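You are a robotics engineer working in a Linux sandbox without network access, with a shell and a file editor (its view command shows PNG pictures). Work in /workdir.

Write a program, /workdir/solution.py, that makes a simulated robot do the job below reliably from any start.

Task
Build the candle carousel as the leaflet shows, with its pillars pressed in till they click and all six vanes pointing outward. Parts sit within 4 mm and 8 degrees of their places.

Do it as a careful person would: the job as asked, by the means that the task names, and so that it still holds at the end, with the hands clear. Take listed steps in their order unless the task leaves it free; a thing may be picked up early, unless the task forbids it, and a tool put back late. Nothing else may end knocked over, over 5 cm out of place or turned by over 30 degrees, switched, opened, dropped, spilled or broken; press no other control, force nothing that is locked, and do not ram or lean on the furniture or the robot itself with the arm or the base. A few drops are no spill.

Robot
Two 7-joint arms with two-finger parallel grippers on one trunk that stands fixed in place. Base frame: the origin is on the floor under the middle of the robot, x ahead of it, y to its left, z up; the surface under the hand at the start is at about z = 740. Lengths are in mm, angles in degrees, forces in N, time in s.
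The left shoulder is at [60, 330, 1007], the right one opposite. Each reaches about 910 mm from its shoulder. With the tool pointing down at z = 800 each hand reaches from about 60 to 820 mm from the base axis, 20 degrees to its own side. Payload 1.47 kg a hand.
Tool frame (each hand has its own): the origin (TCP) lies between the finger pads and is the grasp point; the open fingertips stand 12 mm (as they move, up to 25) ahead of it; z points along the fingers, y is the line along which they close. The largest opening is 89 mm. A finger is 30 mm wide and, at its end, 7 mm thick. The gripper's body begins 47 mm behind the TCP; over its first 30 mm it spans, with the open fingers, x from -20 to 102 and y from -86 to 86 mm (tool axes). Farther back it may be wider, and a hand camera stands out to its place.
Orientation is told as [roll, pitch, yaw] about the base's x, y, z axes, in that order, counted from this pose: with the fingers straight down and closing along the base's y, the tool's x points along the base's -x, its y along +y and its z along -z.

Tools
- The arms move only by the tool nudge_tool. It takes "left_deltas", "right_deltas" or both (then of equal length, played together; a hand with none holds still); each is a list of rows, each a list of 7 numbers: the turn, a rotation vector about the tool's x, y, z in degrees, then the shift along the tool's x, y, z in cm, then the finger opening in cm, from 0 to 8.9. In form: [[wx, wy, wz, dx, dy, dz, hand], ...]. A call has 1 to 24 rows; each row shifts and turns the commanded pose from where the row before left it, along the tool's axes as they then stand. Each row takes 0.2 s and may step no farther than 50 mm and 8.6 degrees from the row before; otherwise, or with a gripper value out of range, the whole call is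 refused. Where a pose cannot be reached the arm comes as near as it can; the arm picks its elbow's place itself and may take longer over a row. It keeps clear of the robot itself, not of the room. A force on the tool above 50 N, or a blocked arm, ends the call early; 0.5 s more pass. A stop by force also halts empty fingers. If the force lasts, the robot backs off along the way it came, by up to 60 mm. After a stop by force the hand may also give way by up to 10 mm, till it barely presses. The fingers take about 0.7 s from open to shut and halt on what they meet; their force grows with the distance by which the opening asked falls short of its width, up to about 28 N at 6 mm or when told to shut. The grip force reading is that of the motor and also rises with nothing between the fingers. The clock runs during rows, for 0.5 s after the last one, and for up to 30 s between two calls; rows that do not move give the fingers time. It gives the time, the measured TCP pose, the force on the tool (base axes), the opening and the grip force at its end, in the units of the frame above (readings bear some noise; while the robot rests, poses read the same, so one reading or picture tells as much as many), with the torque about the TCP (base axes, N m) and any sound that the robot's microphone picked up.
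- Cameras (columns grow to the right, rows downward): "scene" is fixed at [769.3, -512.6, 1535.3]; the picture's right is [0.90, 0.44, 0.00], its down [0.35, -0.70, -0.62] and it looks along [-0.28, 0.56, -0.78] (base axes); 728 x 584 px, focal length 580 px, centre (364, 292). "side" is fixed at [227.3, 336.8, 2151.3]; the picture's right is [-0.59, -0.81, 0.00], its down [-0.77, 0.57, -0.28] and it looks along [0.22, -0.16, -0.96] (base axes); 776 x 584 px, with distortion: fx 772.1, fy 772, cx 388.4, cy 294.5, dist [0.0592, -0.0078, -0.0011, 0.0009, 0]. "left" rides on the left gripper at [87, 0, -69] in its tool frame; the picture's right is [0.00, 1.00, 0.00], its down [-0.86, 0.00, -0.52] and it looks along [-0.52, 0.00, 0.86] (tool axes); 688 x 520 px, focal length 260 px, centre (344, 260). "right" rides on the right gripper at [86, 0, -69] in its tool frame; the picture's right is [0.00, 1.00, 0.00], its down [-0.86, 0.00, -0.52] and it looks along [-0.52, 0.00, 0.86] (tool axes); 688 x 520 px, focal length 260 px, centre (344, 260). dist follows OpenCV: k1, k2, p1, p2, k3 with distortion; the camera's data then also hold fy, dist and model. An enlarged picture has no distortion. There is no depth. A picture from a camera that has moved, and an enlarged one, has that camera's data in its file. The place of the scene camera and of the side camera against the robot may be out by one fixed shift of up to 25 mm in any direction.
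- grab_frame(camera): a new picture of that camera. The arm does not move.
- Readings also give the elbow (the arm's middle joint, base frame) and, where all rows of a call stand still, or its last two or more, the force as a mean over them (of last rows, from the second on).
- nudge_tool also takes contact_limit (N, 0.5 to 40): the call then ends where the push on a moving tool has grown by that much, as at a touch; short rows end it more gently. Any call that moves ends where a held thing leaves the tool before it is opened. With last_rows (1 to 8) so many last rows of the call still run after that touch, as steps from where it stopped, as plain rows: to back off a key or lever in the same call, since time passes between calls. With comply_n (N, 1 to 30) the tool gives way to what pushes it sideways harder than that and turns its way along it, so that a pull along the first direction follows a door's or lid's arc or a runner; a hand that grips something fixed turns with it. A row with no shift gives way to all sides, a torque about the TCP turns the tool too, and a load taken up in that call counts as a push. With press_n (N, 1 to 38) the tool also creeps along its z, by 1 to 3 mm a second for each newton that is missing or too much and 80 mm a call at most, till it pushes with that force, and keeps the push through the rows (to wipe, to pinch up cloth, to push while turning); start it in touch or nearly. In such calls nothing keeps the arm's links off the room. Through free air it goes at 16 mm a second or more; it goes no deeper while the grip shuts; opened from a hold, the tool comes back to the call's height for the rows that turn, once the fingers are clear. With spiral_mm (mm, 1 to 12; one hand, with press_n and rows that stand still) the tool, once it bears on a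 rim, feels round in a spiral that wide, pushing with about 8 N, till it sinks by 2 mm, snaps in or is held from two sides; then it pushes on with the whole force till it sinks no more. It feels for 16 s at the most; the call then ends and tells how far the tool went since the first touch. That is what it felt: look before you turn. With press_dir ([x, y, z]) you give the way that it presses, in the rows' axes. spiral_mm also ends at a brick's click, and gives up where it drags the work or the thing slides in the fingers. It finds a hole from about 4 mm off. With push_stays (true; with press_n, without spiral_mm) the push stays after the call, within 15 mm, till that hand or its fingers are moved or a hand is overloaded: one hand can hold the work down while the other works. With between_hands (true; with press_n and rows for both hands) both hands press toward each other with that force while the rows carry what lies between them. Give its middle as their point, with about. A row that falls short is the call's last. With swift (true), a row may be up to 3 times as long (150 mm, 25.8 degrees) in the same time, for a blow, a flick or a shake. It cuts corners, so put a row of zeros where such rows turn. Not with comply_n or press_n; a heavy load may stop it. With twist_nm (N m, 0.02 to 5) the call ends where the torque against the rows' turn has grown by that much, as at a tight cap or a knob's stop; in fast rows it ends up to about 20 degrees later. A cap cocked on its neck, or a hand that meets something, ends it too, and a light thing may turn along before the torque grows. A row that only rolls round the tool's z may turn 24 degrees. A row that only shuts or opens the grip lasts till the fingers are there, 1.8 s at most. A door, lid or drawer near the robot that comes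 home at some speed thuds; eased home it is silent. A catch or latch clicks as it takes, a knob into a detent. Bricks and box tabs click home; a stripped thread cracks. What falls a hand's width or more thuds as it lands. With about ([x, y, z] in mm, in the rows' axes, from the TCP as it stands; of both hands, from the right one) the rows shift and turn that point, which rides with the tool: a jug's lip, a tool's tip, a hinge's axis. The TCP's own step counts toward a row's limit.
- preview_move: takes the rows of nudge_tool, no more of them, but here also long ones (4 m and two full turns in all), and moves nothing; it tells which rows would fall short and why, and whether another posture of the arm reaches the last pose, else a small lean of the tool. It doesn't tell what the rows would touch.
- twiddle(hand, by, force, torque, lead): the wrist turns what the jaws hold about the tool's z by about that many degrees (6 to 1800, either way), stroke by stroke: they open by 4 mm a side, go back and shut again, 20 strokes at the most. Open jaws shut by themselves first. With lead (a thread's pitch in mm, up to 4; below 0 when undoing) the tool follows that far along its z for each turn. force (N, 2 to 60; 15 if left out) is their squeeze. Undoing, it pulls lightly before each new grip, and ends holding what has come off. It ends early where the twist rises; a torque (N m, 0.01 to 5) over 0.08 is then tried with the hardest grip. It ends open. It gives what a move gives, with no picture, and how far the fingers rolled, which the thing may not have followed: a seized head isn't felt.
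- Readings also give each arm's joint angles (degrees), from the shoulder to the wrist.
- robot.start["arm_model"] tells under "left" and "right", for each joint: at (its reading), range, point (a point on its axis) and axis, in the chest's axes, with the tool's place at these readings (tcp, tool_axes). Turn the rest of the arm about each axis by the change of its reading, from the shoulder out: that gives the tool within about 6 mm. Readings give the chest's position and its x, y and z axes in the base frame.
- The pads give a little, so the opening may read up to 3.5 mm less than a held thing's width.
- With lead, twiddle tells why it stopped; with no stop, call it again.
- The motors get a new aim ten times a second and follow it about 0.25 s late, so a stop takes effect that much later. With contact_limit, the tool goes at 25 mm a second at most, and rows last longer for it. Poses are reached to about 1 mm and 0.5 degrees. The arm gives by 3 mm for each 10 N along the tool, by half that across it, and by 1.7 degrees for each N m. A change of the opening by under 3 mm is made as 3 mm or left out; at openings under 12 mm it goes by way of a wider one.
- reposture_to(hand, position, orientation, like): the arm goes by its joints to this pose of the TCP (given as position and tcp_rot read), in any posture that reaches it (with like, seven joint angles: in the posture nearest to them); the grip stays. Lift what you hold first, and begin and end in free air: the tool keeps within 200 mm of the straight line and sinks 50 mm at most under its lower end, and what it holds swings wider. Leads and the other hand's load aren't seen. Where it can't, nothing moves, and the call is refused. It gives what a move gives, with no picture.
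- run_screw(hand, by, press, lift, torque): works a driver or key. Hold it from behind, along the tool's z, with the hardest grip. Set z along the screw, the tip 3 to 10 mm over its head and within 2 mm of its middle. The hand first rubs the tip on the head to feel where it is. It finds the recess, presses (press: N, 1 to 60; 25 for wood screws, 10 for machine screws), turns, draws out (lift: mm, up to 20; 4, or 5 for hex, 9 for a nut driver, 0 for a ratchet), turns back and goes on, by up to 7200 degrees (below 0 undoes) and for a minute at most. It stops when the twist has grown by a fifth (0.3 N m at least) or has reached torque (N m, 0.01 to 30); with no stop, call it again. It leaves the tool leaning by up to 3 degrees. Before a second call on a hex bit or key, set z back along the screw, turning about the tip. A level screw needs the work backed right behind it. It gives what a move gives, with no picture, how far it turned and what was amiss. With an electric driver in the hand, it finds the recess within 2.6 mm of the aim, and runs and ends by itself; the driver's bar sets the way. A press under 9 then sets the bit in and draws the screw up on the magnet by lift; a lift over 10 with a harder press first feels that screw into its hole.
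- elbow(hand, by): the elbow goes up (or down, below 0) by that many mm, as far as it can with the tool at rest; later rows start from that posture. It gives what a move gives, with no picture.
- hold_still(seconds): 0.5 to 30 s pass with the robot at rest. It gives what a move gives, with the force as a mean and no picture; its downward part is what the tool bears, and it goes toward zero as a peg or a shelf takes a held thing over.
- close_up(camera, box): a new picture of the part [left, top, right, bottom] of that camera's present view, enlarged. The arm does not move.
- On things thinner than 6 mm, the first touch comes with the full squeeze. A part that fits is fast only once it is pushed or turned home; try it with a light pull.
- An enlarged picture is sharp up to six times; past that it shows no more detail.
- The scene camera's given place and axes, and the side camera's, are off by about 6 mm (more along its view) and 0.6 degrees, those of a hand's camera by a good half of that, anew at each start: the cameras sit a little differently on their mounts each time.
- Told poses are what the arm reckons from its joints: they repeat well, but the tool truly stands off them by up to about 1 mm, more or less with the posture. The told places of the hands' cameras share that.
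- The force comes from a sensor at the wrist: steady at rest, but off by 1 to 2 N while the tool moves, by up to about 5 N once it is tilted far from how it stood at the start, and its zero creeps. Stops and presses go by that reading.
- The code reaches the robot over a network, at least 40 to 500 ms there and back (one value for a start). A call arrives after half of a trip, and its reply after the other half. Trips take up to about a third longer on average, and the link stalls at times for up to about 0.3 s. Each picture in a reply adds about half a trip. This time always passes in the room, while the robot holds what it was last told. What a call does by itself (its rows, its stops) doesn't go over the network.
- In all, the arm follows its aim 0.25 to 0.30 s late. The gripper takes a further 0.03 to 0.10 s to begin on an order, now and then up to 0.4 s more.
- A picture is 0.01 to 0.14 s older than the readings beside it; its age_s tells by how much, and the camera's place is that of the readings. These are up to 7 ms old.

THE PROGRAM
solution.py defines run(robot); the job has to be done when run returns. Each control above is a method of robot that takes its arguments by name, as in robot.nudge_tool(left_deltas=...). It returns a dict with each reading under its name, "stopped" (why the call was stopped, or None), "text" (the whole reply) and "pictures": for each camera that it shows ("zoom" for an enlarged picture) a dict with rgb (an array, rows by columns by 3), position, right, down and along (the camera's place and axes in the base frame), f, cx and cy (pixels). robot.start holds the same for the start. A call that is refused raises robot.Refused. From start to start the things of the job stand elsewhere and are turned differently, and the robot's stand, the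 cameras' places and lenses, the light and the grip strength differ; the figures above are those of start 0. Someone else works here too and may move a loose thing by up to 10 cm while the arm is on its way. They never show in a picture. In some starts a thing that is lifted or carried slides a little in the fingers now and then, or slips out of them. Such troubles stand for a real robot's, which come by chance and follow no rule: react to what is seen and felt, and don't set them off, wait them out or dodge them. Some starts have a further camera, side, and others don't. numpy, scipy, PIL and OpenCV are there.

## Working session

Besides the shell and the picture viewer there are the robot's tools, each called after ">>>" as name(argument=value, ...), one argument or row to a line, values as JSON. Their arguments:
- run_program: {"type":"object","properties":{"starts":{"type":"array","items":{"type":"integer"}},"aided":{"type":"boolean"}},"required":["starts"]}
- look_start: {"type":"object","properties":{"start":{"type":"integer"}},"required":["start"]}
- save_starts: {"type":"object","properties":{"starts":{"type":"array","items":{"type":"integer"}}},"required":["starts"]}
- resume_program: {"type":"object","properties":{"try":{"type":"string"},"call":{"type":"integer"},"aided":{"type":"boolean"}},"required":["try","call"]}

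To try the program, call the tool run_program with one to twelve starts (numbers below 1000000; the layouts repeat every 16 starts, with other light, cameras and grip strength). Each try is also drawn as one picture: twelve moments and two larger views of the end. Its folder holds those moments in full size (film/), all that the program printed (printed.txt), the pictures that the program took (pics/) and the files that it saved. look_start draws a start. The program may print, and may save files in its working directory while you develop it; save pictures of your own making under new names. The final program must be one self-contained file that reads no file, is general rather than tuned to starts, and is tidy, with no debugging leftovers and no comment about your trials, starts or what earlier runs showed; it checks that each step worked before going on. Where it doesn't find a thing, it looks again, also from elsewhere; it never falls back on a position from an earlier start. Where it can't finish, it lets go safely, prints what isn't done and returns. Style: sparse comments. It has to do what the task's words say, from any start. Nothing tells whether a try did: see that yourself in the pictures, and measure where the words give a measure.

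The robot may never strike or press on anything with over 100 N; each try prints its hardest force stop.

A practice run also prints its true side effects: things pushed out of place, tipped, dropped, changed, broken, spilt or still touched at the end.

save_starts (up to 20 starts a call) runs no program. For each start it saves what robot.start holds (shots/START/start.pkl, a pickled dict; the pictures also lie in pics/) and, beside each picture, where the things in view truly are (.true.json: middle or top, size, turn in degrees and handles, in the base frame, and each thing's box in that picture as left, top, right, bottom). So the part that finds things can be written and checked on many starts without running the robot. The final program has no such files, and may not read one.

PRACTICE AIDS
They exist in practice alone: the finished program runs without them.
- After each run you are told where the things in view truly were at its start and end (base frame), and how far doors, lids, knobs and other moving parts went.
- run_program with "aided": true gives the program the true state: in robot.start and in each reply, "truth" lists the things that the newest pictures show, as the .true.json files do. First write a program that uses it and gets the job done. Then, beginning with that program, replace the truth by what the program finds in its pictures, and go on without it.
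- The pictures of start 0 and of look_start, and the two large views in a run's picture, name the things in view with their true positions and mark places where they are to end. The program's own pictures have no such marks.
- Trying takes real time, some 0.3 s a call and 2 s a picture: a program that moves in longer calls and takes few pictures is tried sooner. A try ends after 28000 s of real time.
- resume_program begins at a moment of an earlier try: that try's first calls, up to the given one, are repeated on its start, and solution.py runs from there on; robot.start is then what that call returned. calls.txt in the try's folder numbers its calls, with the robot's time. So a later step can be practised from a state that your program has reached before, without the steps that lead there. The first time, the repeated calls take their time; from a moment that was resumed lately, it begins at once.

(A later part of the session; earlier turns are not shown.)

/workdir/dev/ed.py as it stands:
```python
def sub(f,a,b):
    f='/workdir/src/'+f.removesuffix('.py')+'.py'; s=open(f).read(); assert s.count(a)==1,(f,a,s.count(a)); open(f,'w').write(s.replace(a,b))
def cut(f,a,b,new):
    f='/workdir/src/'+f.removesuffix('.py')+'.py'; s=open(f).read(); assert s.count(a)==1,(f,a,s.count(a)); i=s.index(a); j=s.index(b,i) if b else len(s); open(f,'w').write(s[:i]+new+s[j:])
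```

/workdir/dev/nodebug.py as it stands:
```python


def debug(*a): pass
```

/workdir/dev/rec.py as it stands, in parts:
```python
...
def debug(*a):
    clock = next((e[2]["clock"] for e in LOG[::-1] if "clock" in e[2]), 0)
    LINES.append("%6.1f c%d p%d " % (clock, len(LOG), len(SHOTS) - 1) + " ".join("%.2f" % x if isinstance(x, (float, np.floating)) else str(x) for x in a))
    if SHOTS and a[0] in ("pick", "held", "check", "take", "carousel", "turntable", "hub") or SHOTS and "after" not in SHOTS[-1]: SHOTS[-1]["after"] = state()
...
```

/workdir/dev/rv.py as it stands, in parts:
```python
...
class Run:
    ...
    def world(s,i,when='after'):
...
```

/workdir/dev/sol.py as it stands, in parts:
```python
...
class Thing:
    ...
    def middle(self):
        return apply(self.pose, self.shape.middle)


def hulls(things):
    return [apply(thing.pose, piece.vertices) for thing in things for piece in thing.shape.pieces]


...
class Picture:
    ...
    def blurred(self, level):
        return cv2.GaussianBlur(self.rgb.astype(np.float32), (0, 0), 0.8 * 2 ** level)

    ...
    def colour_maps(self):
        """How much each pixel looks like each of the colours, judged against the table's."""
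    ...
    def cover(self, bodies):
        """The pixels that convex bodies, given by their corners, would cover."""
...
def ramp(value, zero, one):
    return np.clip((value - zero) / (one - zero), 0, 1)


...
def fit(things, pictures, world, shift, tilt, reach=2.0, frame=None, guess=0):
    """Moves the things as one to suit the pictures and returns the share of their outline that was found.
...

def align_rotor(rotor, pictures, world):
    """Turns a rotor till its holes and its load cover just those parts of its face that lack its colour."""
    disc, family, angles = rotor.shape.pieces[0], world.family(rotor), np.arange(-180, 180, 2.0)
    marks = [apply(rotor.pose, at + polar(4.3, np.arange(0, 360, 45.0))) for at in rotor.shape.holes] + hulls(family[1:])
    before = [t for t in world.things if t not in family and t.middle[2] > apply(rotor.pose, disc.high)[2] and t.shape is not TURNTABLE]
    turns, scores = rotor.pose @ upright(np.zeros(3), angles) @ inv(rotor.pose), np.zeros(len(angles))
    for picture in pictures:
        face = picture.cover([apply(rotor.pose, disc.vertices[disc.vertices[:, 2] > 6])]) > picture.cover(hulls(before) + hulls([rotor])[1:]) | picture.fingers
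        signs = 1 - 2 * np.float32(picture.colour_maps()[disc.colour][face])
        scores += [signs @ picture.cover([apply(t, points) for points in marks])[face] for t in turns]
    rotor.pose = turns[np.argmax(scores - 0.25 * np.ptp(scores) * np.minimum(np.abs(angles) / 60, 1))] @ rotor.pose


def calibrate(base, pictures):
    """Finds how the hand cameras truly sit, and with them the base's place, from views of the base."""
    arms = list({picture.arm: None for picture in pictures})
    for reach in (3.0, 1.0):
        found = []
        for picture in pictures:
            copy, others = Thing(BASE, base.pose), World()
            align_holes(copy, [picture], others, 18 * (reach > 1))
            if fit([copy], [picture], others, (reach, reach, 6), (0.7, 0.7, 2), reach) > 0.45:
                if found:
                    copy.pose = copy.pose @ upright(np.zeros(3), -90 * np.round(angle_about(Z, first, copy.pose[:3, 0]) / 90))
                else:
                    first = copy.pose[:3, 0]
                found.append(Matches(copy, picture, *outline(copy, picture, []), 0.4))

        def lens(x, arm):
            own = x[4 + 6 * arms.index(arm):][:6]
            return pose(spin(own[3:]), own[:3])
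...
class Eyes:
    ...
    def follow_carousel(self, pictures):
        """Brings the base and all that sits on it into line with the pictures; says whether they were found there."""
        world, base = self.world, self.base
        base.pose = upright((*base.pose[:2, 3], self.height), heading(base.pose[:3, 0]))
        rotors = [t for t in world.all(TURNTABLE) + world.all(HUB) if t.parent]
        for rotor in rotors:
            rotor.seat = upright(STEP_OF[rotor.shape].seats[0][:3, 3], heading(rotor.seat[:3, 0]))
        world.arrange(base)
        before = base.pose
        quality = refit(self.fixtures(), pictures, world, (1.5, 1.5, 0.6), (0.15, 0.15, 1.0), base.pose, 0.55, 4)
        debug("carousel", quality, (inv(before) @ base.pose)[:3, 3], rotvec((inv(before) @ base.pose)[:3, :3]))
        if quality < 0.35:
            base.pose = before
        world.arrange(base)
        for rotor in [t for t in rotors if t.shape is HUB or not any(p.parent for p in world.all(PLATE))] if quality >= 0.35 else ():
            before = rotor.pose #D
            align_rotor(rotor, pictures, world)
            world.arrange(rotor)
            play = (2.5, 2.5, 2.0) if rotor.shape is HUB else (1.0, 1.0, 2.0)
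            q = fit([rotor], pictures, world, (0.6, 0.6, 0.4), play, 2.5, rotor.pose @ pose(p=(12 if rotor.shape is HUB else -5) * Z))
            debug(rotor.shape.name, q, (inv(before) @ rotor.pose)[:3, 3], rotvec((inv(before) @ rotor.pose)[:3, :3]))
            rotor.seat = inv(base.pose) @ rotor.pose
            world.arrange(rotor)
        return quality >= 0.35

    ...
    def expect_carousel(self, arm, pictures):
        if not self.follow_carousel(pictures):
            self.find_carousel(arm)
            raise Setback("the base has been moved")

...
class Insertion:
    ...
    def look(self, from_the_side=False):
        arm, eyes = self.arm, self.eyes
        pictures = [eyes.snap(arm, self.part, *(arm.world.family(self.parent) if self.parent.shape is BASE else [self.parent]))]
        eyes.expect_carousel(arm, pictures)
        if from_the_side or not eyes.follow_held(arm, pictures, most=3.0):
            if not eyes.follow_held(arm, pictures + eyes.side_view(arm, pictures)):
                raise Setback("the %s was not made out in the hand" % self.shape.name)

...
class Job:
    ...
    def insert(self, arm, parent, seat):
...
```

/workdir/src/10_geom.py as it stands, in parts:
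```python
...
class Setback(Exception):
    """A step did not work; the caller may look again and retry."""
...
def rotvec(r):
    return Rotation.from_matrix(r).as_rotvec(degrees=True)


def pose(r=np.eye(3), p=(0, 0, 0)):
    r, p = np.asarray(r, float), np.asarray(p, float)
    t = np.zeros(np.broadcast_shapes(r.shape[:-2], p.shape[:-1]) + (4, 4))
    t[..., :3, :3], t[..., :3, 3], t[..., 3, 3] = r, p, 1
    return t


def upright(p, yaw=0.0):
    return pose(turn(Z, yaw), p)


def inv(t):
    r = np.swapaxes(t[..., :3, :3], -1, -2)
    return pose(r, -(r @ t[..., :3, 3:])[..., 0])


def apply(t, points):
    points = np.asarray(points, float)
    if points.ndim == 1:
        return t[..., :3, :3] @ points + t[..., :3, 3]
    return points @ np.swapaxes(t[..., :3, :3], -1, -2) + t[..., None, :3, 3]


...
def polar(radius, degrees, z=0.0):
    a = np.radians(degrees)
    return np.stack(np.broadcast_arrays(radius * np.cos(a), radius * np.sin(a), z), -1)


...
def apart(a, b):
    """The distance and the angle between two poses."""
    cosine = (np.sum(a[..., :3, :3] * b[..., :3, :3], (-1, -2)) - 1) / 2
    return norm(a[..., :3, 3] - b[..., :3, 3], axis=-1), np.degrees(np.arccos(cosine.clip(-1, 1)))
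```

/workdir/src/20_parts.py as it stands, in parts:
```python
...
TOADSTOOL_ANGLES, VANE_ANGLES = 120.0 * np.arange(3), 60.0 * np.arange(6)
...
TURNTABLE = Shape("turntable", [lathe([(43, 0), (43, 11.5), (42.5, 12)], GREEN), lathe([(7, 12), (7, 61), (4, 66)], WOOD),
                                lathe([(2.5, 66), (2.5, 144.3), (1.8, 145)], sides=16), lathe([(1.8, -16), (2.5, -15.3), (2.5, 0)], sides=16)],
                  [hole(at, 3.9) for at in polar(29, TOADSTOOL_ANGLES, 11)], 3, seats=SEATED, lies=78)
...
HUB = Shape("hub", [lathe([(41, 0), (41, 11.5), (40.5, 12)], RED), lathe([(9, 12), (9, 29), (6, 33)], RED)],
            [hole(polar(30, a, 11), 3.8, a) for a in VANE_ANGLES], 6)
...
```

```bash
cd /workdir; cat src/80_grasps.py; cat dev/rec.py dev/rv.py; cat build.sh
```

```text
# ---------------------------------------------------------------- choosing grasps

Grasp = namedtuple("Grasp", "arm tool width cost")
Route = namedtuple("Route", "cost first second meeting seat", defaults=[None] * 4)
NO_ROUTE = Route(np.inf)
HOVER = 45.0
APPROACH = np.array([0.0, 10, 22, 34, HOVER])


def opening_for(width, letting_go=False):
    return np.maximum(width + (4.5 if letting_go else 9.0), 14.0)


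def cheapest(routes):
    return min([NO_ROUTE, *routes], key=lambda route: route.cost)


def round_pinch(width, low, high, anchors, cost=0.0):
    return np.eye(4), width, np.outer(np.linspace(low, high, 12), Z), np.outer(anchors, Z), cost


class Grasps:
    """Tool poses in a shape's frame, a row for each kind and a column for each turn about its axis.

    A pinch is a frame whose y axis the fingers close along, the width there, the points that the pads can touch,
    the points to aim at and an extra cost. In its seat, the shape may be turned by any multiple of `period` columns.
    """

    def __init__(self, shape, *pinches, period=1):
        self.shape, self.period = shape, period
        found = [self.pinched(*pinch) for pinch in pinches]
        tools, self.widths, self.costs = map(np.concatenate, zip(*found))
        self.pinch = np.repeat(np.arange(len(found)), [len(entry[0]) for entry in found])
        _, self.typical, self.attitude = np.unique(tools[:, :3, :3].round(2) + 0, axis=0, return_index=True, return_inverse=True)
        self.tools = upright(np.zeros(3), np.arange(0, 360, 360 if shape is VANE else 15)) @ tools[:, None]

    def pinched(self, frame, width, patch, anchors, extra):
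        shape, end = self.shape, tip(width)
        anchor, slant, flip, depth, side = grid(range(len(anchors)), [*range(0, 360, 15), -7, 7], (0, 180)[:1 + (shape is VANE)],
                                                (2.5, 5, 8, 12, 18), (-11, -7, -3, 0, 3, 7, 11) if width == 12 or shape is TOADSTOOL else (-8, 0, 8)).T
        tools = frame @ pose(turn(Y, slant) @ DOWN @ turn(Z, flip), anchors[anchor.astype(int)]) @ pose(p=np.c_[side, 0 * side, depth - end])
        on_pad = apply(inv(tools) @ frame, patch)
        inner = np.minimum(15.5 - np.abs(on_pad[..., 0]), 20 - np.abs(on_pad[..., 2] - end + 20))
        shares = (inner > 0) / ((inner > 0).sum(1, keepdims=True) + 1e-9)
        centre = np.einsum("nk,nkj->nj", shares, on_pad)
        spread = np.sqrt(np.sum(shares * np.sum((on_pad - centre[:, None]) ** 2, 2), 1))
        cost = extra + 5 * np.exp(-inner.max(1) / 4) + 3 * np.exp(-spread / 1.6) + (centre[:, 0] / 12) ** 2
        cost += (norm(apply(inv(tools), shape.middle) - centre, axis=1) / 70) ** 2
        keep = np.flatnonzero((inner.max(1) > 3) & (spread > 0.9))
        for opening, back, points, least in [(width + 1.6, 0, shape.sparse, 0.3), (width + 1.6, 0, shape.cloud[::2], 0.3)] + [
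                (opening_for(width), back, shape.sparse, 2) for back in APPROACH[1:]]:
            keep = keep[box_distance(gripper_boxes(opening), apply(inv(backed(tools[keep], back)), points)).min(1) > least]
        opening = opening_for(width)
        keep = keep[shape.distance(apply(backed(tools[keep], tip(opening) - end), gripper_points(opening)), 3.0).min(1) > 1.5]
        keep = keep[cost[keep] < cost[keep].min() + 4]
        return tools[keep], np.full(len(keep), width), cost[keep]


@cache
def grasps_of(shape):
    post_points = grid((-5, -2.5, 0, 2.5, 5), [0], np.arange(1.5, 20, 2))
    blade_points = np.array([(x, 0, y * (4 + 0.25 * x)) for x in range(12, 67, 4) for y in (-0.9, -0.45, 0, 0.45, 0.9)])
    pinches = {
        TURNTABLE: [round_pinch(5.0, 70, 144, (85, 110, 130)), round_pinch(14.0, 14, 60, (35, 50), 1)],
        TOADSTOOL: [round_pinch(24.0, 23.8, 29.3, [26]), round_pinch(15.0, 0, 5, [2], 1.5)],
        PILLAR: [round_pinch(16.0, 92, 105, [98]), round_pinch(14.4, 34, 56, [45], 0.7), round_pinch(16.0, 0, 14, [7], 1)],
        PLATE: [round_pinch(24.0, 8, 22, [13, 15])],
        CANDLE: [round_pinch(13.8, 1, 67, (10, 30, 45, 58))],
        HUB: [round_pinch(18.0, 12, 29, (18, 22))],
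        VANE: [(np.eye(4), 12.0, post_points, np.outer((9, 14), Z), 0),
               (BLADE @ upright(np.zeros(3), 90.0), 12.0, apply(inv(BLADE @ upright(np.zeros(3), 90.0)), post_points[:, (1, 0, 2)]), np.outer((9.7, 7.7), Z), 0.5),
               (BLADE @ pose(turn(X, 90.0)), 2.0, blade_points, np.array([(32, 0, 0), (48, 0, 0), (58, 0, 0), (52, 0, 8), (52, 0, -8)]), 1.5)],
    }[shape]
    return Grasps(shape, *pinches, period=6 if shape is PLATE else 1)


def slant_of_view(tools, point):
    return between(point - apply(tools, EYE), -Z)


def strain_of(arm, tools, point, easy_lean=35.0, least=6.0):
    """How awkward tool poses are to reach and to look from; inf where they are out of the question."""
    lean, cost = between(tools[:, :3, 2], -Z), np.full(len(tools), np.inf)
    slant, ok = slant_of_view(tools, point), lean < 2.1 * easy_lean
    if ok.any():
        cost[ok] = arm.kin.best(tools[ok], least)[0]
    for trouble in arm.troubles:
        distance, angle = apart(tools, trouble)
        cost += 6 * np.exp(-(distance / 70) ** 2 - (angle / 35) ** 2)
    return cost + (lean / easy_lean) ** 2 + (np.maximum(slant - 1.6 * easy_lean, 0) / 13) ** 2 + (np.maximum(25 - slant, 0) / 20) ** 2


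def tightness(gap):
    return np.where(gap > 0.3, 8 * np.exp(-np.abs(gap) / 2.6), np.inf)


def crowding_of(arm, tools, opening, things, rise, point):
    """The cost of what stands near the gripper as it comes along its axis and rises with the part, or hides the point."""
    cost, ok = np.zeros(len(tools)), np.arange(len(tools))
    for way, slack in ((tools, 0), (backed(tools, 14), 0), (shifted(tools, rise / 2 * Z), 0), (backed(tools, 32), 1),
                       (backed(tools, HOVER), 3), (shifted(tools, rise * Z), 2)):
        cost[ok] = np.maximum(cost[ok], tightness(arm.world.gaps(way[ok], opening, things, 12.0) - slack))
        ok = ok[np.isfinite(cost[ok])]
        if not len(ok):
            return cost
    way = np.concatenate([tools[ok], backed(tools[ok], HOVER), shifted(tools[ok], rise * Z)])
    gap = arm.link_gaps(way, things, arm.other.home)
    cost[ok] += (np.where(gap > 12, 2 * np.exp(-np.abs(gap) / 20), np.inf) + 0.15 * arm.kin.best(way)[0]).reshape(3, -1).sum(0)
    eyes, shares = apply(tools[ok], EYE)[:, None] + rise * Z, np.linspace(0.05, 0.8, 24)
    sight = arm.world.distance(eyes + (point + rise / 2 * Z - eyes) * shares[:, None], things, 12.0) / shares
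    cost[ok] += 3 * ramp(sight.min(1), 14, 2)
    return cost


class Costs:
    """What each grasp costs an arm to take a part where it is, or to leave it at a seat.

    The costs are estimates from the fingertips alone, till they are settled.
    """

    def __init__(self, arm, part, seat=None, rise=25.0, phantoms=()):
        self.arm, self.rise, self.grasps = arm, rise, grasps_of(part.shape)
        at, grasps = part.pose if seat is None else seat, self.grasps
        self.things = [t for t in (*arm.world.standing(part), *phantoms) if norm(t.middle - at[:3, 3]) < t.shape.radius + 700]
        self.tools, self.openings = at @ grasps.tools, opening_for(grasps.widths, seat is not None)
        typical = self.tools[grasps.typical]
        self.middle = apply(at, part.shape.middle)
        self.values = 0.8 + strain_of(arm, typical.reshape(-1, 4, 4), self.middle, least=-15).reshape(typical.shape[:2])[grasps.attitude]
        near = [t for t in self.things if norm(t.middle - self.middle) < t.shape.radius + part.shape.radius + 30]
        for opening in np.unique(self.openings):
            ok = np.isfinite(self.values) & (self.openings == opening)[:, None]
            tips = grid((-15.4, 15.4), (-opening / 2 - 7, -opening / 2, opening / 2, opening / 2 + 7), [tip(opening)])
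            self.values[ok] += tightness(arm.world.distance(apply(self.tools[ok], tips), near, 12.0).min(1, initial=12))
        self.known = np.isinf(self.values)

    def settle(self, rows, columns):
        rows, columns = np.unique(np.array([rows, columns], int), axis=1)
        for opening in np.unique(self.openings[rows]):
            new = ~self.known[rows, columns] & (self.openings[rows] == opening)
            at = rows[new], columns[new]
            if new.any():
                self.values[at] = strain_of(self.arm, self.tools[at], self.middle) + crowding_of(self.arm, self.tools[at], opening, self.things, self.rise, self.middle)
                self.known[at] = True

    def twins(self):
        """For each grasp, the column of the cheapest one that seats the part in the same way."""
        rows, period = len(self.values), self.grasps.period
        best = self.values.reshape(rows, -1, period).argmin(1) * period + np.arange(period)
        return np.tile(best, self.values.shape[1] // period)

    def usable(self, most, rounds=4):
        """For each pinch, a spread of grasps that are known to be free."""
        grasps, rng, found = self.grasps, np.random.default_rng(0), []
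        for pinch in np.unique(grasps.pinch):
            rows = np.flatnonzero(grasps.pinch == pinch)
            for _ in range(rounds):
                columns = self.values[rows].argmin(1)
                total = grasps.costs[rows] + self.values[rows, columns] + 4 * rng.random(len(rows))
                some = np.argsort(np.where(self.known[rows, columns], np.inf, total))[:2 * most]
                self.settle(rows[some], columns[some])
            values = np.where(self.known, self.values, np.inf)[rows]
            total, attitude = grasps.costs[rows] + values.min(1), grasps.attitude[rows]
            crowd = ((attitude[:, None] == attitude) & (total[:, None] > total)).sum(1)
            found += [Grasp(self.arm, grasps.tools[rows[i], values[i].argmin()], grasps.widths[rows[i]], total[i])
                      for i in np.argsort(total + 0.7 * crowd)[:most] if np.isfinite(total[i])]
        return found


def direct(pick, place, limit):
    """The cheapest grasp with which one hand both takes the part and seats it."""
    grasps = pick.grasps
    for rounds in range(100):
        twins = place.twins()
        total = grasps.costs[:, None] + pick.values + np.take_along_axis(place.values, twins, 1)
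        doubt = 0.04 * rounds * (~pick.known + 1.0 * ~np.take_along_axis(place.known, twins, 1))
        rows, columns = np.unravel_index(np.argsort(total + doubt, axis=None)[:60], total.shape)
        i, k = rows[0], columns[0]
        if total[i, k] >= limit:
            break
        if pick.known[i, k] and place.known[i, twins[i, k]]:
            return Route(total[i, k], Grasp(pick.arm, grasps.tools[i, k], grasps.widths[i], total[i, k]))
        pick.settle(rows, columns)
        free = np.isfinite(pick.values[rows, columns])
        place.settle(rows[free], twins[rows, columns][free])
    return NO_ROUTE


def hands_gap(mine, my_opening, theirs, their_opening, dense=False):
    return box_distance(gripper_boxes(my_opening), apply(inv(mine) @ theirs, gripper_points(their_opening, dense))).min(-1)


def clear_of_each_other(one, two):
    """The least gap between two grippers on one part, as each opens and draws back."""
    gaps = []
    for a, b in ((one, two), (two, one)):
        way = backed(a.tool, APPROACH)
        for opening, tools in ((opening_for(a.width), way), (a.width, way[:1])):
            gaps += [*hands_gap(tools, opening, b.tool, b.width, True), *hands_gap(b.tool, b.width, tools, opening, True)]
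    return min(gaps)


def meeting(shape, giver, taker, world):
    """The cost of the best pose in the air for passing the part, and that pose."""
    turns = pose(Rotation.random(1500, random_state=0).as_matrix())
    turns = turns @ pose(p=-shape.middle)
    gives, takes = (turns @ grasp.tool for grasp in (giver, taker))
    lean = sum((between(t[:, :3, 2], -Z) / 50) ** 2 - 2 * t[:, 1, 2] * -np.sign(g.arm.home[1, 3]) for t, g in ((gives, giver), (takes, taker)))
    turns = turns[np.argsort(lean)[:70]]
    spots = grid(max(world.low[0] + 110, 400) + np.array([0, 90]), (-150, 0, 150), world.table + np.array([130, 210, 290]))
    risk = (spots[:, 2] - world.table) / 120 + 2 * (norm((spots - world.all(BASE)[0].middle)[:, :2], axis=1) < 150)
    poses, things = shifted(turns[None], spots[:, None]).reshape(-1, 4, 4), world.standing()
    cost = np.repeat(risk, len(turns)) + sum(strain_of(g.arm, poses @ g.tool, apply(poses, shape.middle), 55.0) for g in (giver, taker))
    for i in np.argsort(cost)[:min(60, np.isfinite(cost).sum())]:
        ways = [backed(poses[i] @ g.tool, np.array([0.0, 110])) for g in (giver, taker)]
        if all(np.isfinite(g.arm.kin.best(way)[0]).all() and world.gaps(way, 35.0, things).min() > 20
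               and g.arm.link_gaps(way, things, other[0], True).min() > 5 for g, way, other in zip((giver, taker), ways, ways[::-1])):
            return cost[i], poses[i]
    return np.inf, None


def handover(givers, place, world):
    """The cheapest way for the other hand to take the part over and seat it."""
    grasps, best = place.grasps, NO_ROUTE
    turns = upright(np.zeros(3), np.arange(0, grasps.tools.shape[1], max(grasps.period, 3)) * 15.0)
    takers = [grasp._replace(tool=twist @ grasp.tool) for grasp in place.usable(30) for twist in turns]
    pairs = []
    for giver in givers:
        for width in np.unique(grasps.widths):
            some = [t for t in takers if t.width == width and t.tool[:3, 2] @ giver.tool[:3, 2] < 0.05]
            if some:
                tools = np.array([t.tool for t in some])
                gaps = np.minimum(hands_gap(giver.tool, giver.width, tools, opening_for(width)), hands_gap(tools, opening_for(width), giver.tool, giver.width))
                pairs += [(giver.cost + t.cost + (between(t.tool[:3, 2], giver.tool[:3, 2]) / 75) ** 2 + 9 * np.exp(-gap / 4), giver, t)
                          for t, gap in zip(some, gaps) if gap > 4]
    tried = []
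    for _, giver, taker in sorted(pairs, key=lambda pair: pair[0])[:300]:
        relation = inv(giver.tool) @ taker.tool
        if len(tried) < (4 if best.first else 14) and all(apart(relation, other)[1] > 25 for other in tried):
            gap = clear_of_each_other(giver, taker)
            if gap > 3:
                tried.append(relation)
                cost, at = meeting(grasps.shape, giver, taker, world)
                best = cheapest([best, Route(5 + giver.cost + taker.cost + 0.5 * cost + 9 * np.exp(-gap / 4), giver, taker, at)])
    return best


def seating(arm, parent, seats):
    """The cheapest of the seats for the part as it is held, turned about its axis as its shape allows."""
    shape = arm.held.shape
    twists = upright(np.zeros(3), np.arange(0, 360, {VANE: 360, PLATE: 90}.get(shape, 7.5)))
    options = (np.array(seats)[:, None] @ twists).reshape(-1, 4, 4)
    tools, middles = parent.pose @ options @ inv(arm.hold), apply(parent.pose @ options, shape.middle)
    cost, opening = strain_of(arm, tools, middles), opening_for(arm.grasp.width, True)
    for some in np.split(np.arange(len(tools)), len(seats)):
        ok = some[np.isfinite(cost[some])]
        if len(ok):
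            cost[ok] += crowding_of(arm, tools[ok], opening, arm.world.standing(), STEP_OF[shape].depth + 14, middles[ok[0]])
    return Route(cost.min(), seat=options[cost.argmin()])


def pressing(arms, part, top):
    """The arm and the tool pose that best put shut fingertips on the top of a part."""
    tools = tool_pose([[*top, *polar(lean, a)[:2], yaw] for lean in (0, 8, 15) for a in range(0, 360, 45 if lean else 360) for yaw in range(0, 360, 20)])
    tools, options = backed(tools, tip(0)), []
    for arm in arms:
        distance, angle = apart(tools, arm.tool)
        cost = strain_of(arm, tools, top) + (between(tools[:, :3, 2], -Z) / 9) ** 2 + distance / 200 + angle / 90
        some = np.argsort(cost)[:25]
        cost = cost[some] + crowding_of(arm, tools[some], 2.0, arm.world.standing(part), 25.0, top)
        options.append((cost.min(), arm, tools[some[cost.argmin()]]))
    cost, arm, tool = min(options, key=lambda option: option[0])
    if np.isinf(cost):
        raise Setback("no way to press on the %s" % part.shape.name)
    return arm, tool


def resting_place(arm):
    """A pose for the held part on a free patch of the table or a board, best lying with its top toward the shoulder."""
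    world, shape = arm.world, arm.held.shape
    twists = upright(np.zeros(3), np.arange(0, 360, 360 if shape is VANE else 5))
    rests = (np.array(shape.lying)[:, None] @ twists).reshape(-1, 4, 4)
    as_held = pose(arm.held.pose[:3, :3])
    rests = np.r_[rests[np.argsort(between((rests @ inv(arm.hold))[:, :3, 2], -Z))[:3]], [shifted(as_held, -apply(as_held, shape.corners)[:, 2].min() * Z)]]
    rests = shifted(rests, -apply(rests, shape.middle) * (1, 1, 0))
    spots = grid(np.arange(world.low[0], 850, 25), np.arange(world.low[1], world.high[1], 25), [0])
    rings = spots[:, None] + polar(shape.radius + 15, np.arange(0, 360, 30.0))
    floor = world.relief()(rings)
    spots[:, 2] = floor.max(1)
    level = (np.ptp(floor, axis=1) < 1) & np.all((rings[..., :2] > world.low + 25) & (rings[..., :2] < world.high), (1, 2))
    room = np.min([norm((spots - t.middle)[:, :2], axis=1) - t.shape.radius for t in world.standing() if t.shape is not BOARD], 0) - shape.radius
    awkward = np.where(level & (room > 5), 4 * np.exp(-np.abs(room) / 50) + (norm(spots - (450, 0.4 * arm.kin.shoulder[1], world.table), axis=1) / 250) ** 2, np.inf)
    spot, yaw, rest = grid(np.argsort(awkward)[:20], range(0, 360, 20), range(len(rests))).astype(int).T
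    poses = upright(spots[spot], yaw) @ rests[rest]
    tools, middles = poses @ inv(arm.hold), apply(poses, shape.middle)
    cost = awkward[spot] + strain_of(arm, tools, middles) + 8 * (rest == len(rests) - 1) + 2 * (1 - np.sum(poses[:, :3, 2] * unit(arm.kin.shoulder - middles), 1))
    for i in np.argsort(cost)[:min(150, np.isfinite(cost).sum())]:
        if crowding_of(arm, tools[i, None], opening_for(arm.grasp.width, True), world.standing(), 35.0, middles[i])[0] < 12:
            return poses[i]
    raise Setback("no place to set the %s down" % shape.name)


import pickle, time, traceback
np.set_printoptions(suppress=True, precision=1, linewidth=200)
SHOTS, LINES, JOB, LOG = [], [], [], []
_init = Picture.__init__
def _rec(self, shot, arm):
    _init(self, shot, arm)
    self.n = len(SHOTS)
    SHOTS.append(dict(shot={k: v for k, v in shot.items() if k != "rgb"}, side=arm.side, tool=arm.tool, width=arm.width, tag="", other=(arm.other.tool, arm.other.width), before=state(), lens=arm.lens, tint=arm.tint))
Picture.__init__ = _rec
def state():
    if not JOB: return None
    th = JOB[0].world.things
    return [(t.shape.name, t.pose, th.index(t.parent) if t.parent in th else None, t.seat, t.hand and t.hand.side) for t in th]
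def debug(*a):
    clock = next((e[2]["clock"] for e in LOG[::-1] if "clock" in e[2]), 0)
    LINES.append("%6.1f c%d p%d " % (clock, len(LOG), len(SHOTS) - 1) + " ".join("%.2f" % x if isinstance(x, (float, np.floating)) else str(x) for x in a))
    if SHOTS and a[0] in ("pick", "held", "check", "take", "carousel", "turntable", "hub") or SHOTS and "after" not in SHOTS[-1]: SHOTS[-1]["after"] = state()
_print = print
def print(*a):
    debug("!!", *a); _print(LINES[-1])

class Log:
    def __init__(s, robot):
        s.r, s.start, s.Refused = robot, robot.start, robot.Refused
    def __getattr__(s, n):
        f = getattr(s.r, n)
        def g(**kw):
            r = f(**kw)
            LOG.append((n, kw, {k: v for k, v in r.items() if k not in ("pictures", "truth") and (k != "text" or n == "preview_move")}, r.get("truth") if r.get("pictures") else None))
            if r.get("heard"): debug("heard", r["heard"])
            if r.get("stopped") and "as was asked" not in r["stopped"]: debug("STOP", r["stopped"][:90])
            return r
        return g
_jinit = Job.__init__
def _job(self, robot):
    _jinit(self, robot); JOB.append(self)
Job.__init__ = _job
_note = Job.note
def _n(self, trouble):
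    if not isinstance(trouble, Setback): print("EXC", traceback.format_exc()[-900:])
    _note(self, trouble)
Job.note = _n
main = run
def run(robot):
    try: main(Log(robot))
    except Exception: _print(traceback.format_exc()[-1200:])
    finally:
        _print("cpu %.0f pics %d mem %d" % (time.process_time(), len(SHOTS), __import__("resource").getrusage(0).ru_maxrss // 1024))
        open("debug.txt", "w").write("\n".join(LINES) + "\n")
        w = JOB[0].world
        pickle.dump(dict(shots=SHOTS, log=LOG, end=state(), bounds=(w.low, w.high), lens={a.side: a.lens for a in JOB[0].arms}, start={k: v for k, v in robot.start.items() if k != "pictures"}), open("rec.pkl", "wb"))
"""Replay helper for job runs: R=Run(13,10); p=R.pic(22); w=R.world(22,'after')"""
import pickle,glob,sys,time,os
sys.path.insert(0,'/workdir/dev')
from sol import *
import sol
from dv import hcat,vcat
from data import draw, rect
np.set_printoptions(suppress=True,precision=2,linewidth=170)
SH={s.name:s for s in (BASE,TURNTABLE,TOADSTOOL,PILLAR,PLATE,CANDLE,HUB,VANE,BOARD,LEAFLET,CLUTTER)}
class Run:
    def __init__(s,n,start):
        s.d='/workdir/runs/%03d_start%d'%(n,start); s.R=pickle.load(open(s.d+'/rec.pkl','rb'))
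        class Rb: Refused=KeyError; start=s.R['start']
        s.job=Job(Rb); s.w=s.job.world; s.w.low,s.w.high=s.R['bounds']; s.arms={a.side:a for a in s.job.arms}
        s.files=sorted((f for f in glob.glob(s.d+'/pics/*.png') if not f.split('/')[-1].startswith('000')),key=lambda f:int(f.split('/')[-1].split('_')[0]))
        for k,a in s.arms.items(): a.lens=s.R['lens'][k]
        s.log=s.R['log']
    def pic(s,i):
        e=s.R['shots'][i]; a=s.arms[e['side']]; a.tool,a.width=e['tool'],e['width']; a.other.tool,a.other.width=e['other']
        a.tint=next(x['tint'] for x in s.R['shots'][::-1] if x['side']==a.side)
        p=Picture(dict(e['shot'],rgb=cv2.imread(s.files[i])[...,::-1].copy()),a); p.entry=e; return p
    def world(s,i,when='after'):
        st=s.R['end'] if i is None else s.R['shots'][i].get(when) or s.R['shots'][i]['before']
        th=[Thing(SH[n],p) for n,p,*_ in st]
        for a in s.arms.values(): a.held=None
        for t,(n,p,par,seat,hand) in zip(th,st):
            t.parent=None if par is None else th[par]; t.seat=seat; t.hand=hand and s.arms[hand]
            if hand and i is not None:
                a=t.hand; a.held=t; e=s.R['shots'][i]; a.hold=inv(e['tool'] if e['side']==hand else e['other'][0])@p
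        s.w.things=th; s.job.eyes.base=s.w.all(BASE)[0]; s.job.eyes.height=s.job.eyes.base.pose[2,3]; return s.w
    def show(s,i,k=1,when='after',box=None,plain=False):
        p=s.pic(i); w=s.world(i,when)
        im=draw(p,[] if plain else [t for t in w.things if t.shape is not LEAFLET],w,k,box(w) if callable(box) else box)
        cv2.putText(im,str(i),(4,16),0,.5,(0,255,255),1); return im
def held(w,m=25): 
    t=next(t for t in w.things if t.hand); v=apply(t.pose,t.shape.sparse); return np.r_[v,v-m*Z]
if __name__=='__main__':
    r=Run(int(sys.argv[1]),int(sys.argv[2])); ims=[r.show(int(a.rstrip('pb')),1,'before' if 'b' in a else 'after',plain='p' in a) for a in sys.argv[3:]]
    cv2.imwrite('/workdir/v/a.png',vcat([hcat(ims[i:i+2]) for i in range(0,len(ims),2)]))
#!/bin/bash
# build.sh [extra dev file]: concatenates src/*.py (+ dev file) into solution.py
cd /workdir; cat src/*.py $@ > solution.py; cat src/*.py dev/nodebug.py > dev/sol.py
```

```bash
cd /workdir; for d in runs/01[5-8]*; do echo $d $(ls $d/pics 2>/dev/null | wc -l); done; ls shots/0 shots/0/pics; df -h . | tail -1; free -m; nproc; grep -n "turntable\|carousel\|down\|held\|!!" runs/018_start24/debug.txt | sed -n 1,70p
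```

```text
runs/015_start10 0
runs/015_start2 0
runs/015_start6 0
runs/016_start0 0
runs/016_start11 0
runs/016_start13 0
runs/016_start14 0
runs/016_start5 0
runs/016_start7 0
runs/016_start8 0
runs/016_start9 0
runs/017_start12 0
runs/017_start13 0
runs/017_start14 0
runs/017_start15 0
runs/017_start4 0
runs/017_start9 0
runs/018_start17 0
runs/018_start18 0
runs/018_start19 0
runs/018_start22 0
runs/018_start24 0
runs/018_start26 0
shots/0:
pics
start.pkl

shots/0/pics:
000_left.json
000_left.png
000_left.true.json
000_right.json
000_right.png
000_right.true.json
000_scene.json
000_scene.png
000_scene.true.json
000_side.json
000_side.png
000_side.true.json
/dev/vda        252G  1.7G   80G   3% /
               total        used        free      shared  buff/cache   available
Mem:            3984         212        3869          13          51        3771
Swap:              0           0           0
2
1: 116.2 c91 p17 PLAN turntable left 0.86 5.00 [532. 283. 859.   0.   0. -90.] False
2: 154.7 c98 p18 pick turntable 0.74 [ 0.3 -0.1 -0.2] [ 0.3  0.  -0.3]
6: 165.9 c105 p19 carousel 0.81 [-0.   0.1  0.3] [-0.   0.  -0.1]
7: 165.9 c105 p19 held 0.69 [-0.1  0.1  0.4] [ 0.1 -0.1  0.2] 1
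8: 169.1 c108 p20 carousel 0.84 [-0.1  0.1  0.1] [-0.  0.  0.]
9: 169.1 c108 p20 held 0.70 [ 0.  -0.1  0.3] [ 0.  -0.2  0.1] 1
10: 178.2 c112 p20 down 0 True -3.34 [-0.2  0.1  1.4] [0. 0. 0.] [  0.6  -0.1 -17.3]
11: 182.1 c116 p21 carousel 0.70 [ 0.1 -0.3 -0.1] [-0.1  0.  -0. ]
12: 182.1 c116 p21 turntable 0.62 [ 0.1  0.4 -0.2] [-0.3  0.1  0.4]
19: 208.2 c127 p23 carousel 0.69 [-0.2 -0.  -0.3] [-0.  -0.   0.1]
20: 208.2 c127 p23 turntable 0.67 [-0.   0.8 -0.3] [-0.1  0.  -0.1]
21: 208.2 c127 p23 held 0.66 [-0.1  0.1 -0.5] [-0.1  0.2  0.2] 1
22: 211.5 c130 p24 carousel 0.68 [ 0.   0.3 -0.3] [ 0.   0.  -0.1]
23: 211.5 c130 p24 turntable 0.70 [-0.2  0.4 -0.2] [-0.8  0.1  0.3]
24: 211.5 c130 p24 held 0.75 [ 0.2 -0.1  0.1] [ 0.3  1.  -0.1] 1
25: 218.4 c133 p24 down 0 True -2.27 [ 0.1 -0.1  0.3] [0. 0. 0.] [  0.2  -0.  -11. ]
26: 222.6 c137 p25 carousel 0.57 [ 0.3 -0.2 -0.1] [0.  0.1 0.1]
27: 222.6 c137 p25 turntable 0.41 [-0.7  0.2 -0.2] [-0.2  0.2 -1.8]
34: 245.8 c148 p27 carousel 0.57 [-0.1 -0.4  0.1] [ 0. -0.  0.]
35: 245.8 c148 p27 turntable 0.28 [-0.5 -0.1 -0.1] [   0.2   -0.3 -160.1]
36: 245.8 c148 p27 held 0.71 [ 0.1  0.2 -0.2] [-0.6  0.4 -0.2] 1
37: 255.8 c152 p28 carousel 0.55 [-0.3 -0.3  0.1] [ 0.1  0.  -0.2]
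38: 255.8 c152 p28 turntable 0.30 [-0.   0.6  0. ] [ -0.8   1.8 160. ]
39: 255.8 c152 p28 held 0.76 [ 0.1 -0.2  0.3] [-0.2 -0.5  0.2] 1
40: 262.2 c155 p28 down 0 True 30.84 [-0.2  0.1  0.4] [0. 0. 0.] [  7.  -16.7  21.7]
41: 271.8 c159 p28 down 1 True 5.03 [-0.4  0.   0.1] [0. 0. 0.] [ 0.2 -0.2 -3.7]
43: 280.5 c164 p28 down 2 True 5.19 [-0.1 -0.3  0.2] [-0.5 -1.   0. ] [ 0.5 -0.7 -3.5]
45: 286.1 c169 p29 carousel 0.58 [-0.1  0.1 -0. ] [-0. -0. -0.]
46: 286.1 c169 p29 turntable 0.27 [-0.4  0.1 -0.2] [   0.4   -0.7 -156.1]
47: 299.3 c176 p30 held 0.78 [ 1.1  0.  -0.7] [ 0.  -1.8  0.1] 2
48: 310.8 c179 p30 down 0 True 21.48 [ 0.2  0.2 -0.3] [0. 0. 0.] [ 2.7 38.3 12.4]
49: 316.7 c183 p30 down 1 True 24.26 [ 0.4  0.3 -0.3] [0. 0. 0.] [ 7.  30.4 15.3]
50: 328.6 c188 p30 down 2 True 6.46 [-0.8 -0.5  0.1] [0. 0. 0.] [ 0.5  0.2 -2.2]
52: 336.3 c193 p30 down 3 True 6.44 [-0.6 -0.4  0.3] [-0.5 -0.5  0. ] [-0.  -0.7 -2.3]
54: 344.2 c198 p30 down 4 True 6.37 [-0.8 -0.3  0.3] [-1.  0.  0.] [-0.6  0.1 -2.3]
56: 348.8 c201 p30 !! Setback: the toadstool did not go in
58: 357.5 c206 p31 carousel 0.54 [-2.3 -1.7 -0.1] [-0.   0.   0.2]
59: 357.5 c206 p31 turntable 0.46 [ 0.8  0.4 -0.4] [  0.4   0.3 164.4]
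60: 357.5 c206 p31 held 0.80 [ 0.1 -0.1  0.6] [-0.  -0.6  0. ] 1
61: 364.7 c209 p32 carousel 0.65 [ 0.1  0.2 -0.1] [ 0. -0.  0.]
62: 364.7 c209 p32 turntable 0.52 [-0.3 -0.1 -0.1] [0.2 0.1 2.4]
63: 364.7 c209 p32 held 0.75 [-0.2  0.2 -0.2] [-0.4 -0.8 -0. ] 1
64: 369.1 c212 p32 down 0 True 39.35 [-0.9 -0.3 -0.8] [0. 0. 0.] [-34.9   8.2  30.7]
65: 374.6 c216 p32 down 1 True 38.89 [-1.  -0.7 -0.1] [0. 0. 0.] [-28.8   3.1  30.2]
66: 381.6 c220 p32 down 2 True 30.69 [-0.7 -0.2  0.3] [0. 0. 0.] [-16.7   2.4  22. ]
67: 384.8 c224 p33 carousel 0.62 [ 0.2  0.5 -0.3] [ 0.1 -0.1 -0.2]
68: 384.8 c224 p33 turntable 0.57 [-0.  -0.6 -0.1] [0.2 0.4 9.2]
69: 396.5 c231 p34 held 0.78 [ 0.7 -0.2  0.5] [ 0.8 -7.9  0. ] 2
70: 409.1 c234 p34 down 0 True 5.53 [ 0.  -0.5  0.2] [0. 0. 0.] [ 0.6 -0.2 -3.2]
72: 417.4 c239 p35 carousel 0.59 [-0.2 -0.1 -0.1] [ 0.1  0.  -0.1]
73: 417.4 c239 p35 turntable 0.43 [ 0.2 -0.4 -0.1] [-0.   0.2 -3.2]
80: 446.0 c252 p37 carousel 0.68 [ 0.3  0.2 -0.2] [ 0.  -0.1  0.2]
81: 446.0 c252 p37 turntable 0.54 [ 0.2 -0.4 -0.2] [ 0.3 -0.7  2.1]
82: 459.2 c259 p38 held 0.81 [ 0.4  0.4 -0.4] [ 0.2 -0.7  0.3] 2
83: 471.6 c263 p38 down 0 True -2.10 [-0.4  0.3 -0.2] [0. 0. 0.] [  0.7   0.5 -10.8]
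84: 475.5 c267 p39 carousel 0.73 [ 0.1  0.2 -0.4] [ 0.1 -0.  -0. ]
85: 475.5 c267 p39 turntable 0.61 [-0.  -0.1 -0.2] [-0.1  0.  -0.1]
92: 496.0 c278 p41 carousel 0.81 [ 0.  -0.3  0.2] [ 0. -0. -0.]
93: 496.0 c278 p41 turntable 0.68 [-0.2  0.2 -0.3] [0.2 0.3 0. ]
94: 509.6 c285 p42 held 0.78 [ 0.3  0.4 -1.3] [ 0.7  0.1 -0.4] 2
95: 522.6 c289 p42 down 0 True 1.26 [-0.5  0.2  0.3] [0. 0. 0.] [ -0.2  -0.2 -10.7]
96: 526.8 c293 p43 carousel 0.80 [0.2 0.2 0.1] [-0.1 -0.1  0.1]
97: 526.8 c293 p43 turntable 0.66 [ 0.1  0.3 -0.2] [0.3 0.2 0. ]
104: 553.4 c307 p45 carousel 0.85 [-0.6  0.8  0.2] [ 0. -0. -0.]
105: 553.4 c307 p45 turntable 0.75 [ 0.4  0.3 -0.3] [ 0.2 -0.3 -0. ]
106: 553.4 c307 p45 held 0.84 [ 0.2  0.3 -0. ] [-0.5  0.1  0. ] 1
107: 556.8 c310 p46 carousel 0.84 [-0.  -0.1  0.1] [0. 0. 0.]
108: 556.8 c310 p46 turntable 0.72 [ 0.5  0.2 -0.3] [ 0.1 -0.3  0.1]
109: 556.8 c310 p46 held 0.87 [ 0.   0.2 -0.2] [ 0.1 -0.2  0. ] 1
110: 563.8 c313 p46 down 0 True 0.50 [ 0.6 -0.4  0.5] [0. 0. 0.] [  0.7  -0.9 -11.5]
```

```bash
cd /workdir; cat dev/ed.py; cat dev/stats.py; cat dev/final.py; grep -h " hub 0\." runs/01[678]*/debug.txt | sed 's/.*\[//; s/\]//' | awk '{a=$3<0?-$3:$3; if(a>4) print a}' | sort -n | tr '\n' ' '; echo; grep -h " hub 0\." runs/01[678]*/debug.txt | wc -l;  grep -h " turntable 0\." runs/01[678]*/debug.txt | grep -v "pick" | awk '{print int($5*10)/10}' | sort -n | uniq -c
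```

```text
def sub(f,a,b):
    f='/workdir/src/'+f.removesuffix('.py')+'.py'; s=open(f).read(); assert s.count(a)==1,(f,a,s.count(a)); open(f,'w').write(s.replace(a,b))
def cut(f,a,b,new):
    f='/workdir/src/'+f.removesuffix('.py')+'.py'; s=open(f).read(); assert s.count(a)==1,(f,a,s.count(a)); i=s.index(a); j=s.index(b,i) if b else len(s); open(f,'w').write(s[:i]+new+s[j:])
import sys,re,collections,numpy as np
np.set_printoptions(suppress=True,precision=2,linewidth=170)
S=collections.defaultdict(list)
for d in sys.argv[1:]:
    name='?'
    for l in open(d+'/debug.txt'):
        w=l.replace('[',' ').replace(']',' ').split()
        if len(w)<4: continue
        if w[3]=='PLAN': name=w[4]
        if w[3] in('check','held','pick','take','carousel','hub'):
            v=[float(x) for x in w[4:] if re.match(r'-?\d',x)]
            S[w[3],name].append((v[0],np.hypot(*v[1:3]),v[3],np.hypot(*v[4:6]),abs(v[6])))
        if w[3]=='down': S['down',name].append((int(w[4]),float(w[6]),0,0,0))
for k in sorted(S):
    a=np.array(S[k])
    if k[0]=='down': print(k,'attempts',np.bincount(a[:,0].astype(int)),'h',np.percentile(a[:,1],[0,25,50,75,100]))
    else: print(k,len(a),'q',np.sort(a[:,0])[:3],np.median(a[:,0]),'xy %.1f z %.1f..%.1f tilt %.1f yaw %.1f'%(a[:,1].max(),a[:,2].min(),a[:,2].max(),a[:,3].max(),a[:,4].max()))
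"""Writes the tidy file (argument) from src and lists names that are never used."""
import glob,re,sys,ast,collections
text=''.join(open(f).read() for f in sorted(glob.glob('/workdir/src/*.py')))
lines=[l for l in text.split('\n') if not l.strip().startswith('debug(') and not l.endswith('#D')]
text='\n'.join(lines).replace(' q = fit(',' fit(')
text=re.sub(r'\n+(# -{20})',r'\n\n\n\1',text)
assert 'debug' not in text
open(sys.argv[1],'w').write(text)
tree=ast.parse(text)
loads=collections.Counter(n.id for n in ast.walk(tree) if isinstance(n,ast.Name) and isinstance(n.ctx,ast.Load))
attrs=collections.Counter(n.attr for n in ast.walk(tree) if isinstance(n,ast.Attribute) and isinstance(n.ctx,ast.Load))
for n in ast.walk(tree):
    if isinstance(n,(ast.FunctionDef,ast.ClassDef)) and not loads[n.name] and not attrs[n.name] and not n.name.startswith('__'): print('unused def',n.name)
    if isinstance(n,ast.Attribute) and isinstance(n.ctx,ast.Store) and not attrs[n.attr]: print('unused attr',n.attr,n.lineno)
    if isinstance(n,ast.FunctionDef):
        own={m.id for m in ast.walk(n) if isinstance(m,ast.Name) and isinstance(m.ctx,ast.Load)}
        for m in ast.walk(n):
            if isinstance(m,ast.Name) and isinstance(m.ctx,ast.Store) and m.id not in own and m.id!='_': print('unused local',n.name,m.id)
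            if isinstance(m,ast.arg) and m.arg not in own and m.arg!='self': print('unused arg',n.name,m.arg)
for n in tree.body:
    if isinstance(n,ast.Assign):
        for m in ast.walk(n):
            if isinstance(m,ast.Name) and isinstance(m.ctx,ast.Store) and not loads[m.id]: print('unused global',m.id)
print(len(text.split('\n')),'lines, longest',max(map(len,text.split('\n'))),'over 140:',sum(len(l)>140 for l in text.split('\n')))

265
      3 0.1
      2 0.2
      6 0.3
     17 0.4
     83 0.5
    200 0.6
    168 0.7
      7 0.8
```

```bash
cd /workdir/dev; cat > /tmp/e.py <<'EOF'
import sys; sys.path.insert(0,'/workdir/dev')
from ed import *
cut('70_fit','def align_rotor','def calibrate','''def align_rotor(rotor, pictures, world):
    """Turns a rotor till its holes and its load cover just those parts of its face that are black or of the load's colours."""
    disc, family, angles = rotor.shape.pieces[0], world.family(rotor), np.arange(-180, 180, 2.0)
    marks = [apply(rotor.pose, at + polar(4.3, np.arange(0, 360, 45.0))) for at in rotor.shape.holes] + hulls(family[1:])
    before = [t for t in world.things if t not in family and t.middle[2] > apply(rotor.pose, disc.high)[2] and t.shape is not TURNTABLE]
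    turns, scores = rotor.pose @ upright(np.zeros(3), angles) @ inv(rotor.pose), np.zeros(len(angles))
    for picture in pictures:
        face = picture.cover([apply(rotor.pose, disc.vertices[disc.vertices[:, 2] > 6])]) > picture.cover(hulls(before) + hulls([rotor])[1:]) | picture.fingers
        if face.any():
            maps, grey = np.float32(picture.colour_maps()[:, face]), np.log(picture.blurred(0).max(2)[face] + 4)
            load = maps[[piece.colour for thing in family[1:] for piece in thing.shape.pieces]].max(0, initial=0)
            signs = np.maximum(load - maps[disc.colour], 2 * ramp(np.median(grey) - grey, 0.35, 0.9) - 1)
            scores += [signs @ picture.cover([apply(t, points) for points in marks])[face] for t in turns]
    rotor.pose = turns[np.argmax(scores - 0.35 * np.ptp(scores) * np.minimum(np.abs(angles) / 30, 1))] @ rotor.pose


def fit_rotor(rotor, pictures, world):
    """Fits a rotor, which its load may have tipped to any side as far as its bearing allows."""
    height, play = (12, 2.5) if rotor.shape is HUB else (-5, 1.0)
    start, found = rotor.pose, []
    for lean in [np.zeros(3), *polar(2.5 / play, VANE_ANGLES)]:
        if not any(quality > 0.6 for quality, _ in found):
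            rotor.pose = start
            quality = fit([rotor], pictures, world, (0.6, 0.6, 0.4), (play, play, 2), 2.5, start @ pose(p=height * Z), np.r_[0, 0, 0, lean])
            found.append((quality - 0.04 * bool(found), rotor.pose))
    quality, rotor.pose = max(found, key=lambda entry: entry[0])
    debug("rotor", rotor.shape.name, quality, (inv(start) @ rotor.pose)[:3, 3], rotvec((inv(start) @ rotor.pose)[:3, :3]), len(found))


''')
cut('88_eyes','            play = (2.5','            rotor.seat = inv','''            fit_rotor(rotor, pictures, world)
            debug(rotor.shape.name, 1, (inv(before) @ rotor.pose)[:3, 3], rotvec((inv(before) @ rotor.pose)[:3, :3]))
''')
sub('90_job','''        eyes.expect_carousel(arm, pictures)
        if from''','''        seat = self.parent.pose @ self.seat
        eyes.expect_carousel(arm, pictures)
        if max(apart(seat, self.parent.pose @ self.seat)) > 10:
            raise Setback("the seat of the %s has moved" % self.shape.name)
        if from''')
EOF
python3 /tmp/e.py; cd ..; ./build.sh dev/rec.py; python3 -c "
import sys; sys.path.insert(0,'dev'); import sol"
cp -r src src_019
```

```text
(no output)
```

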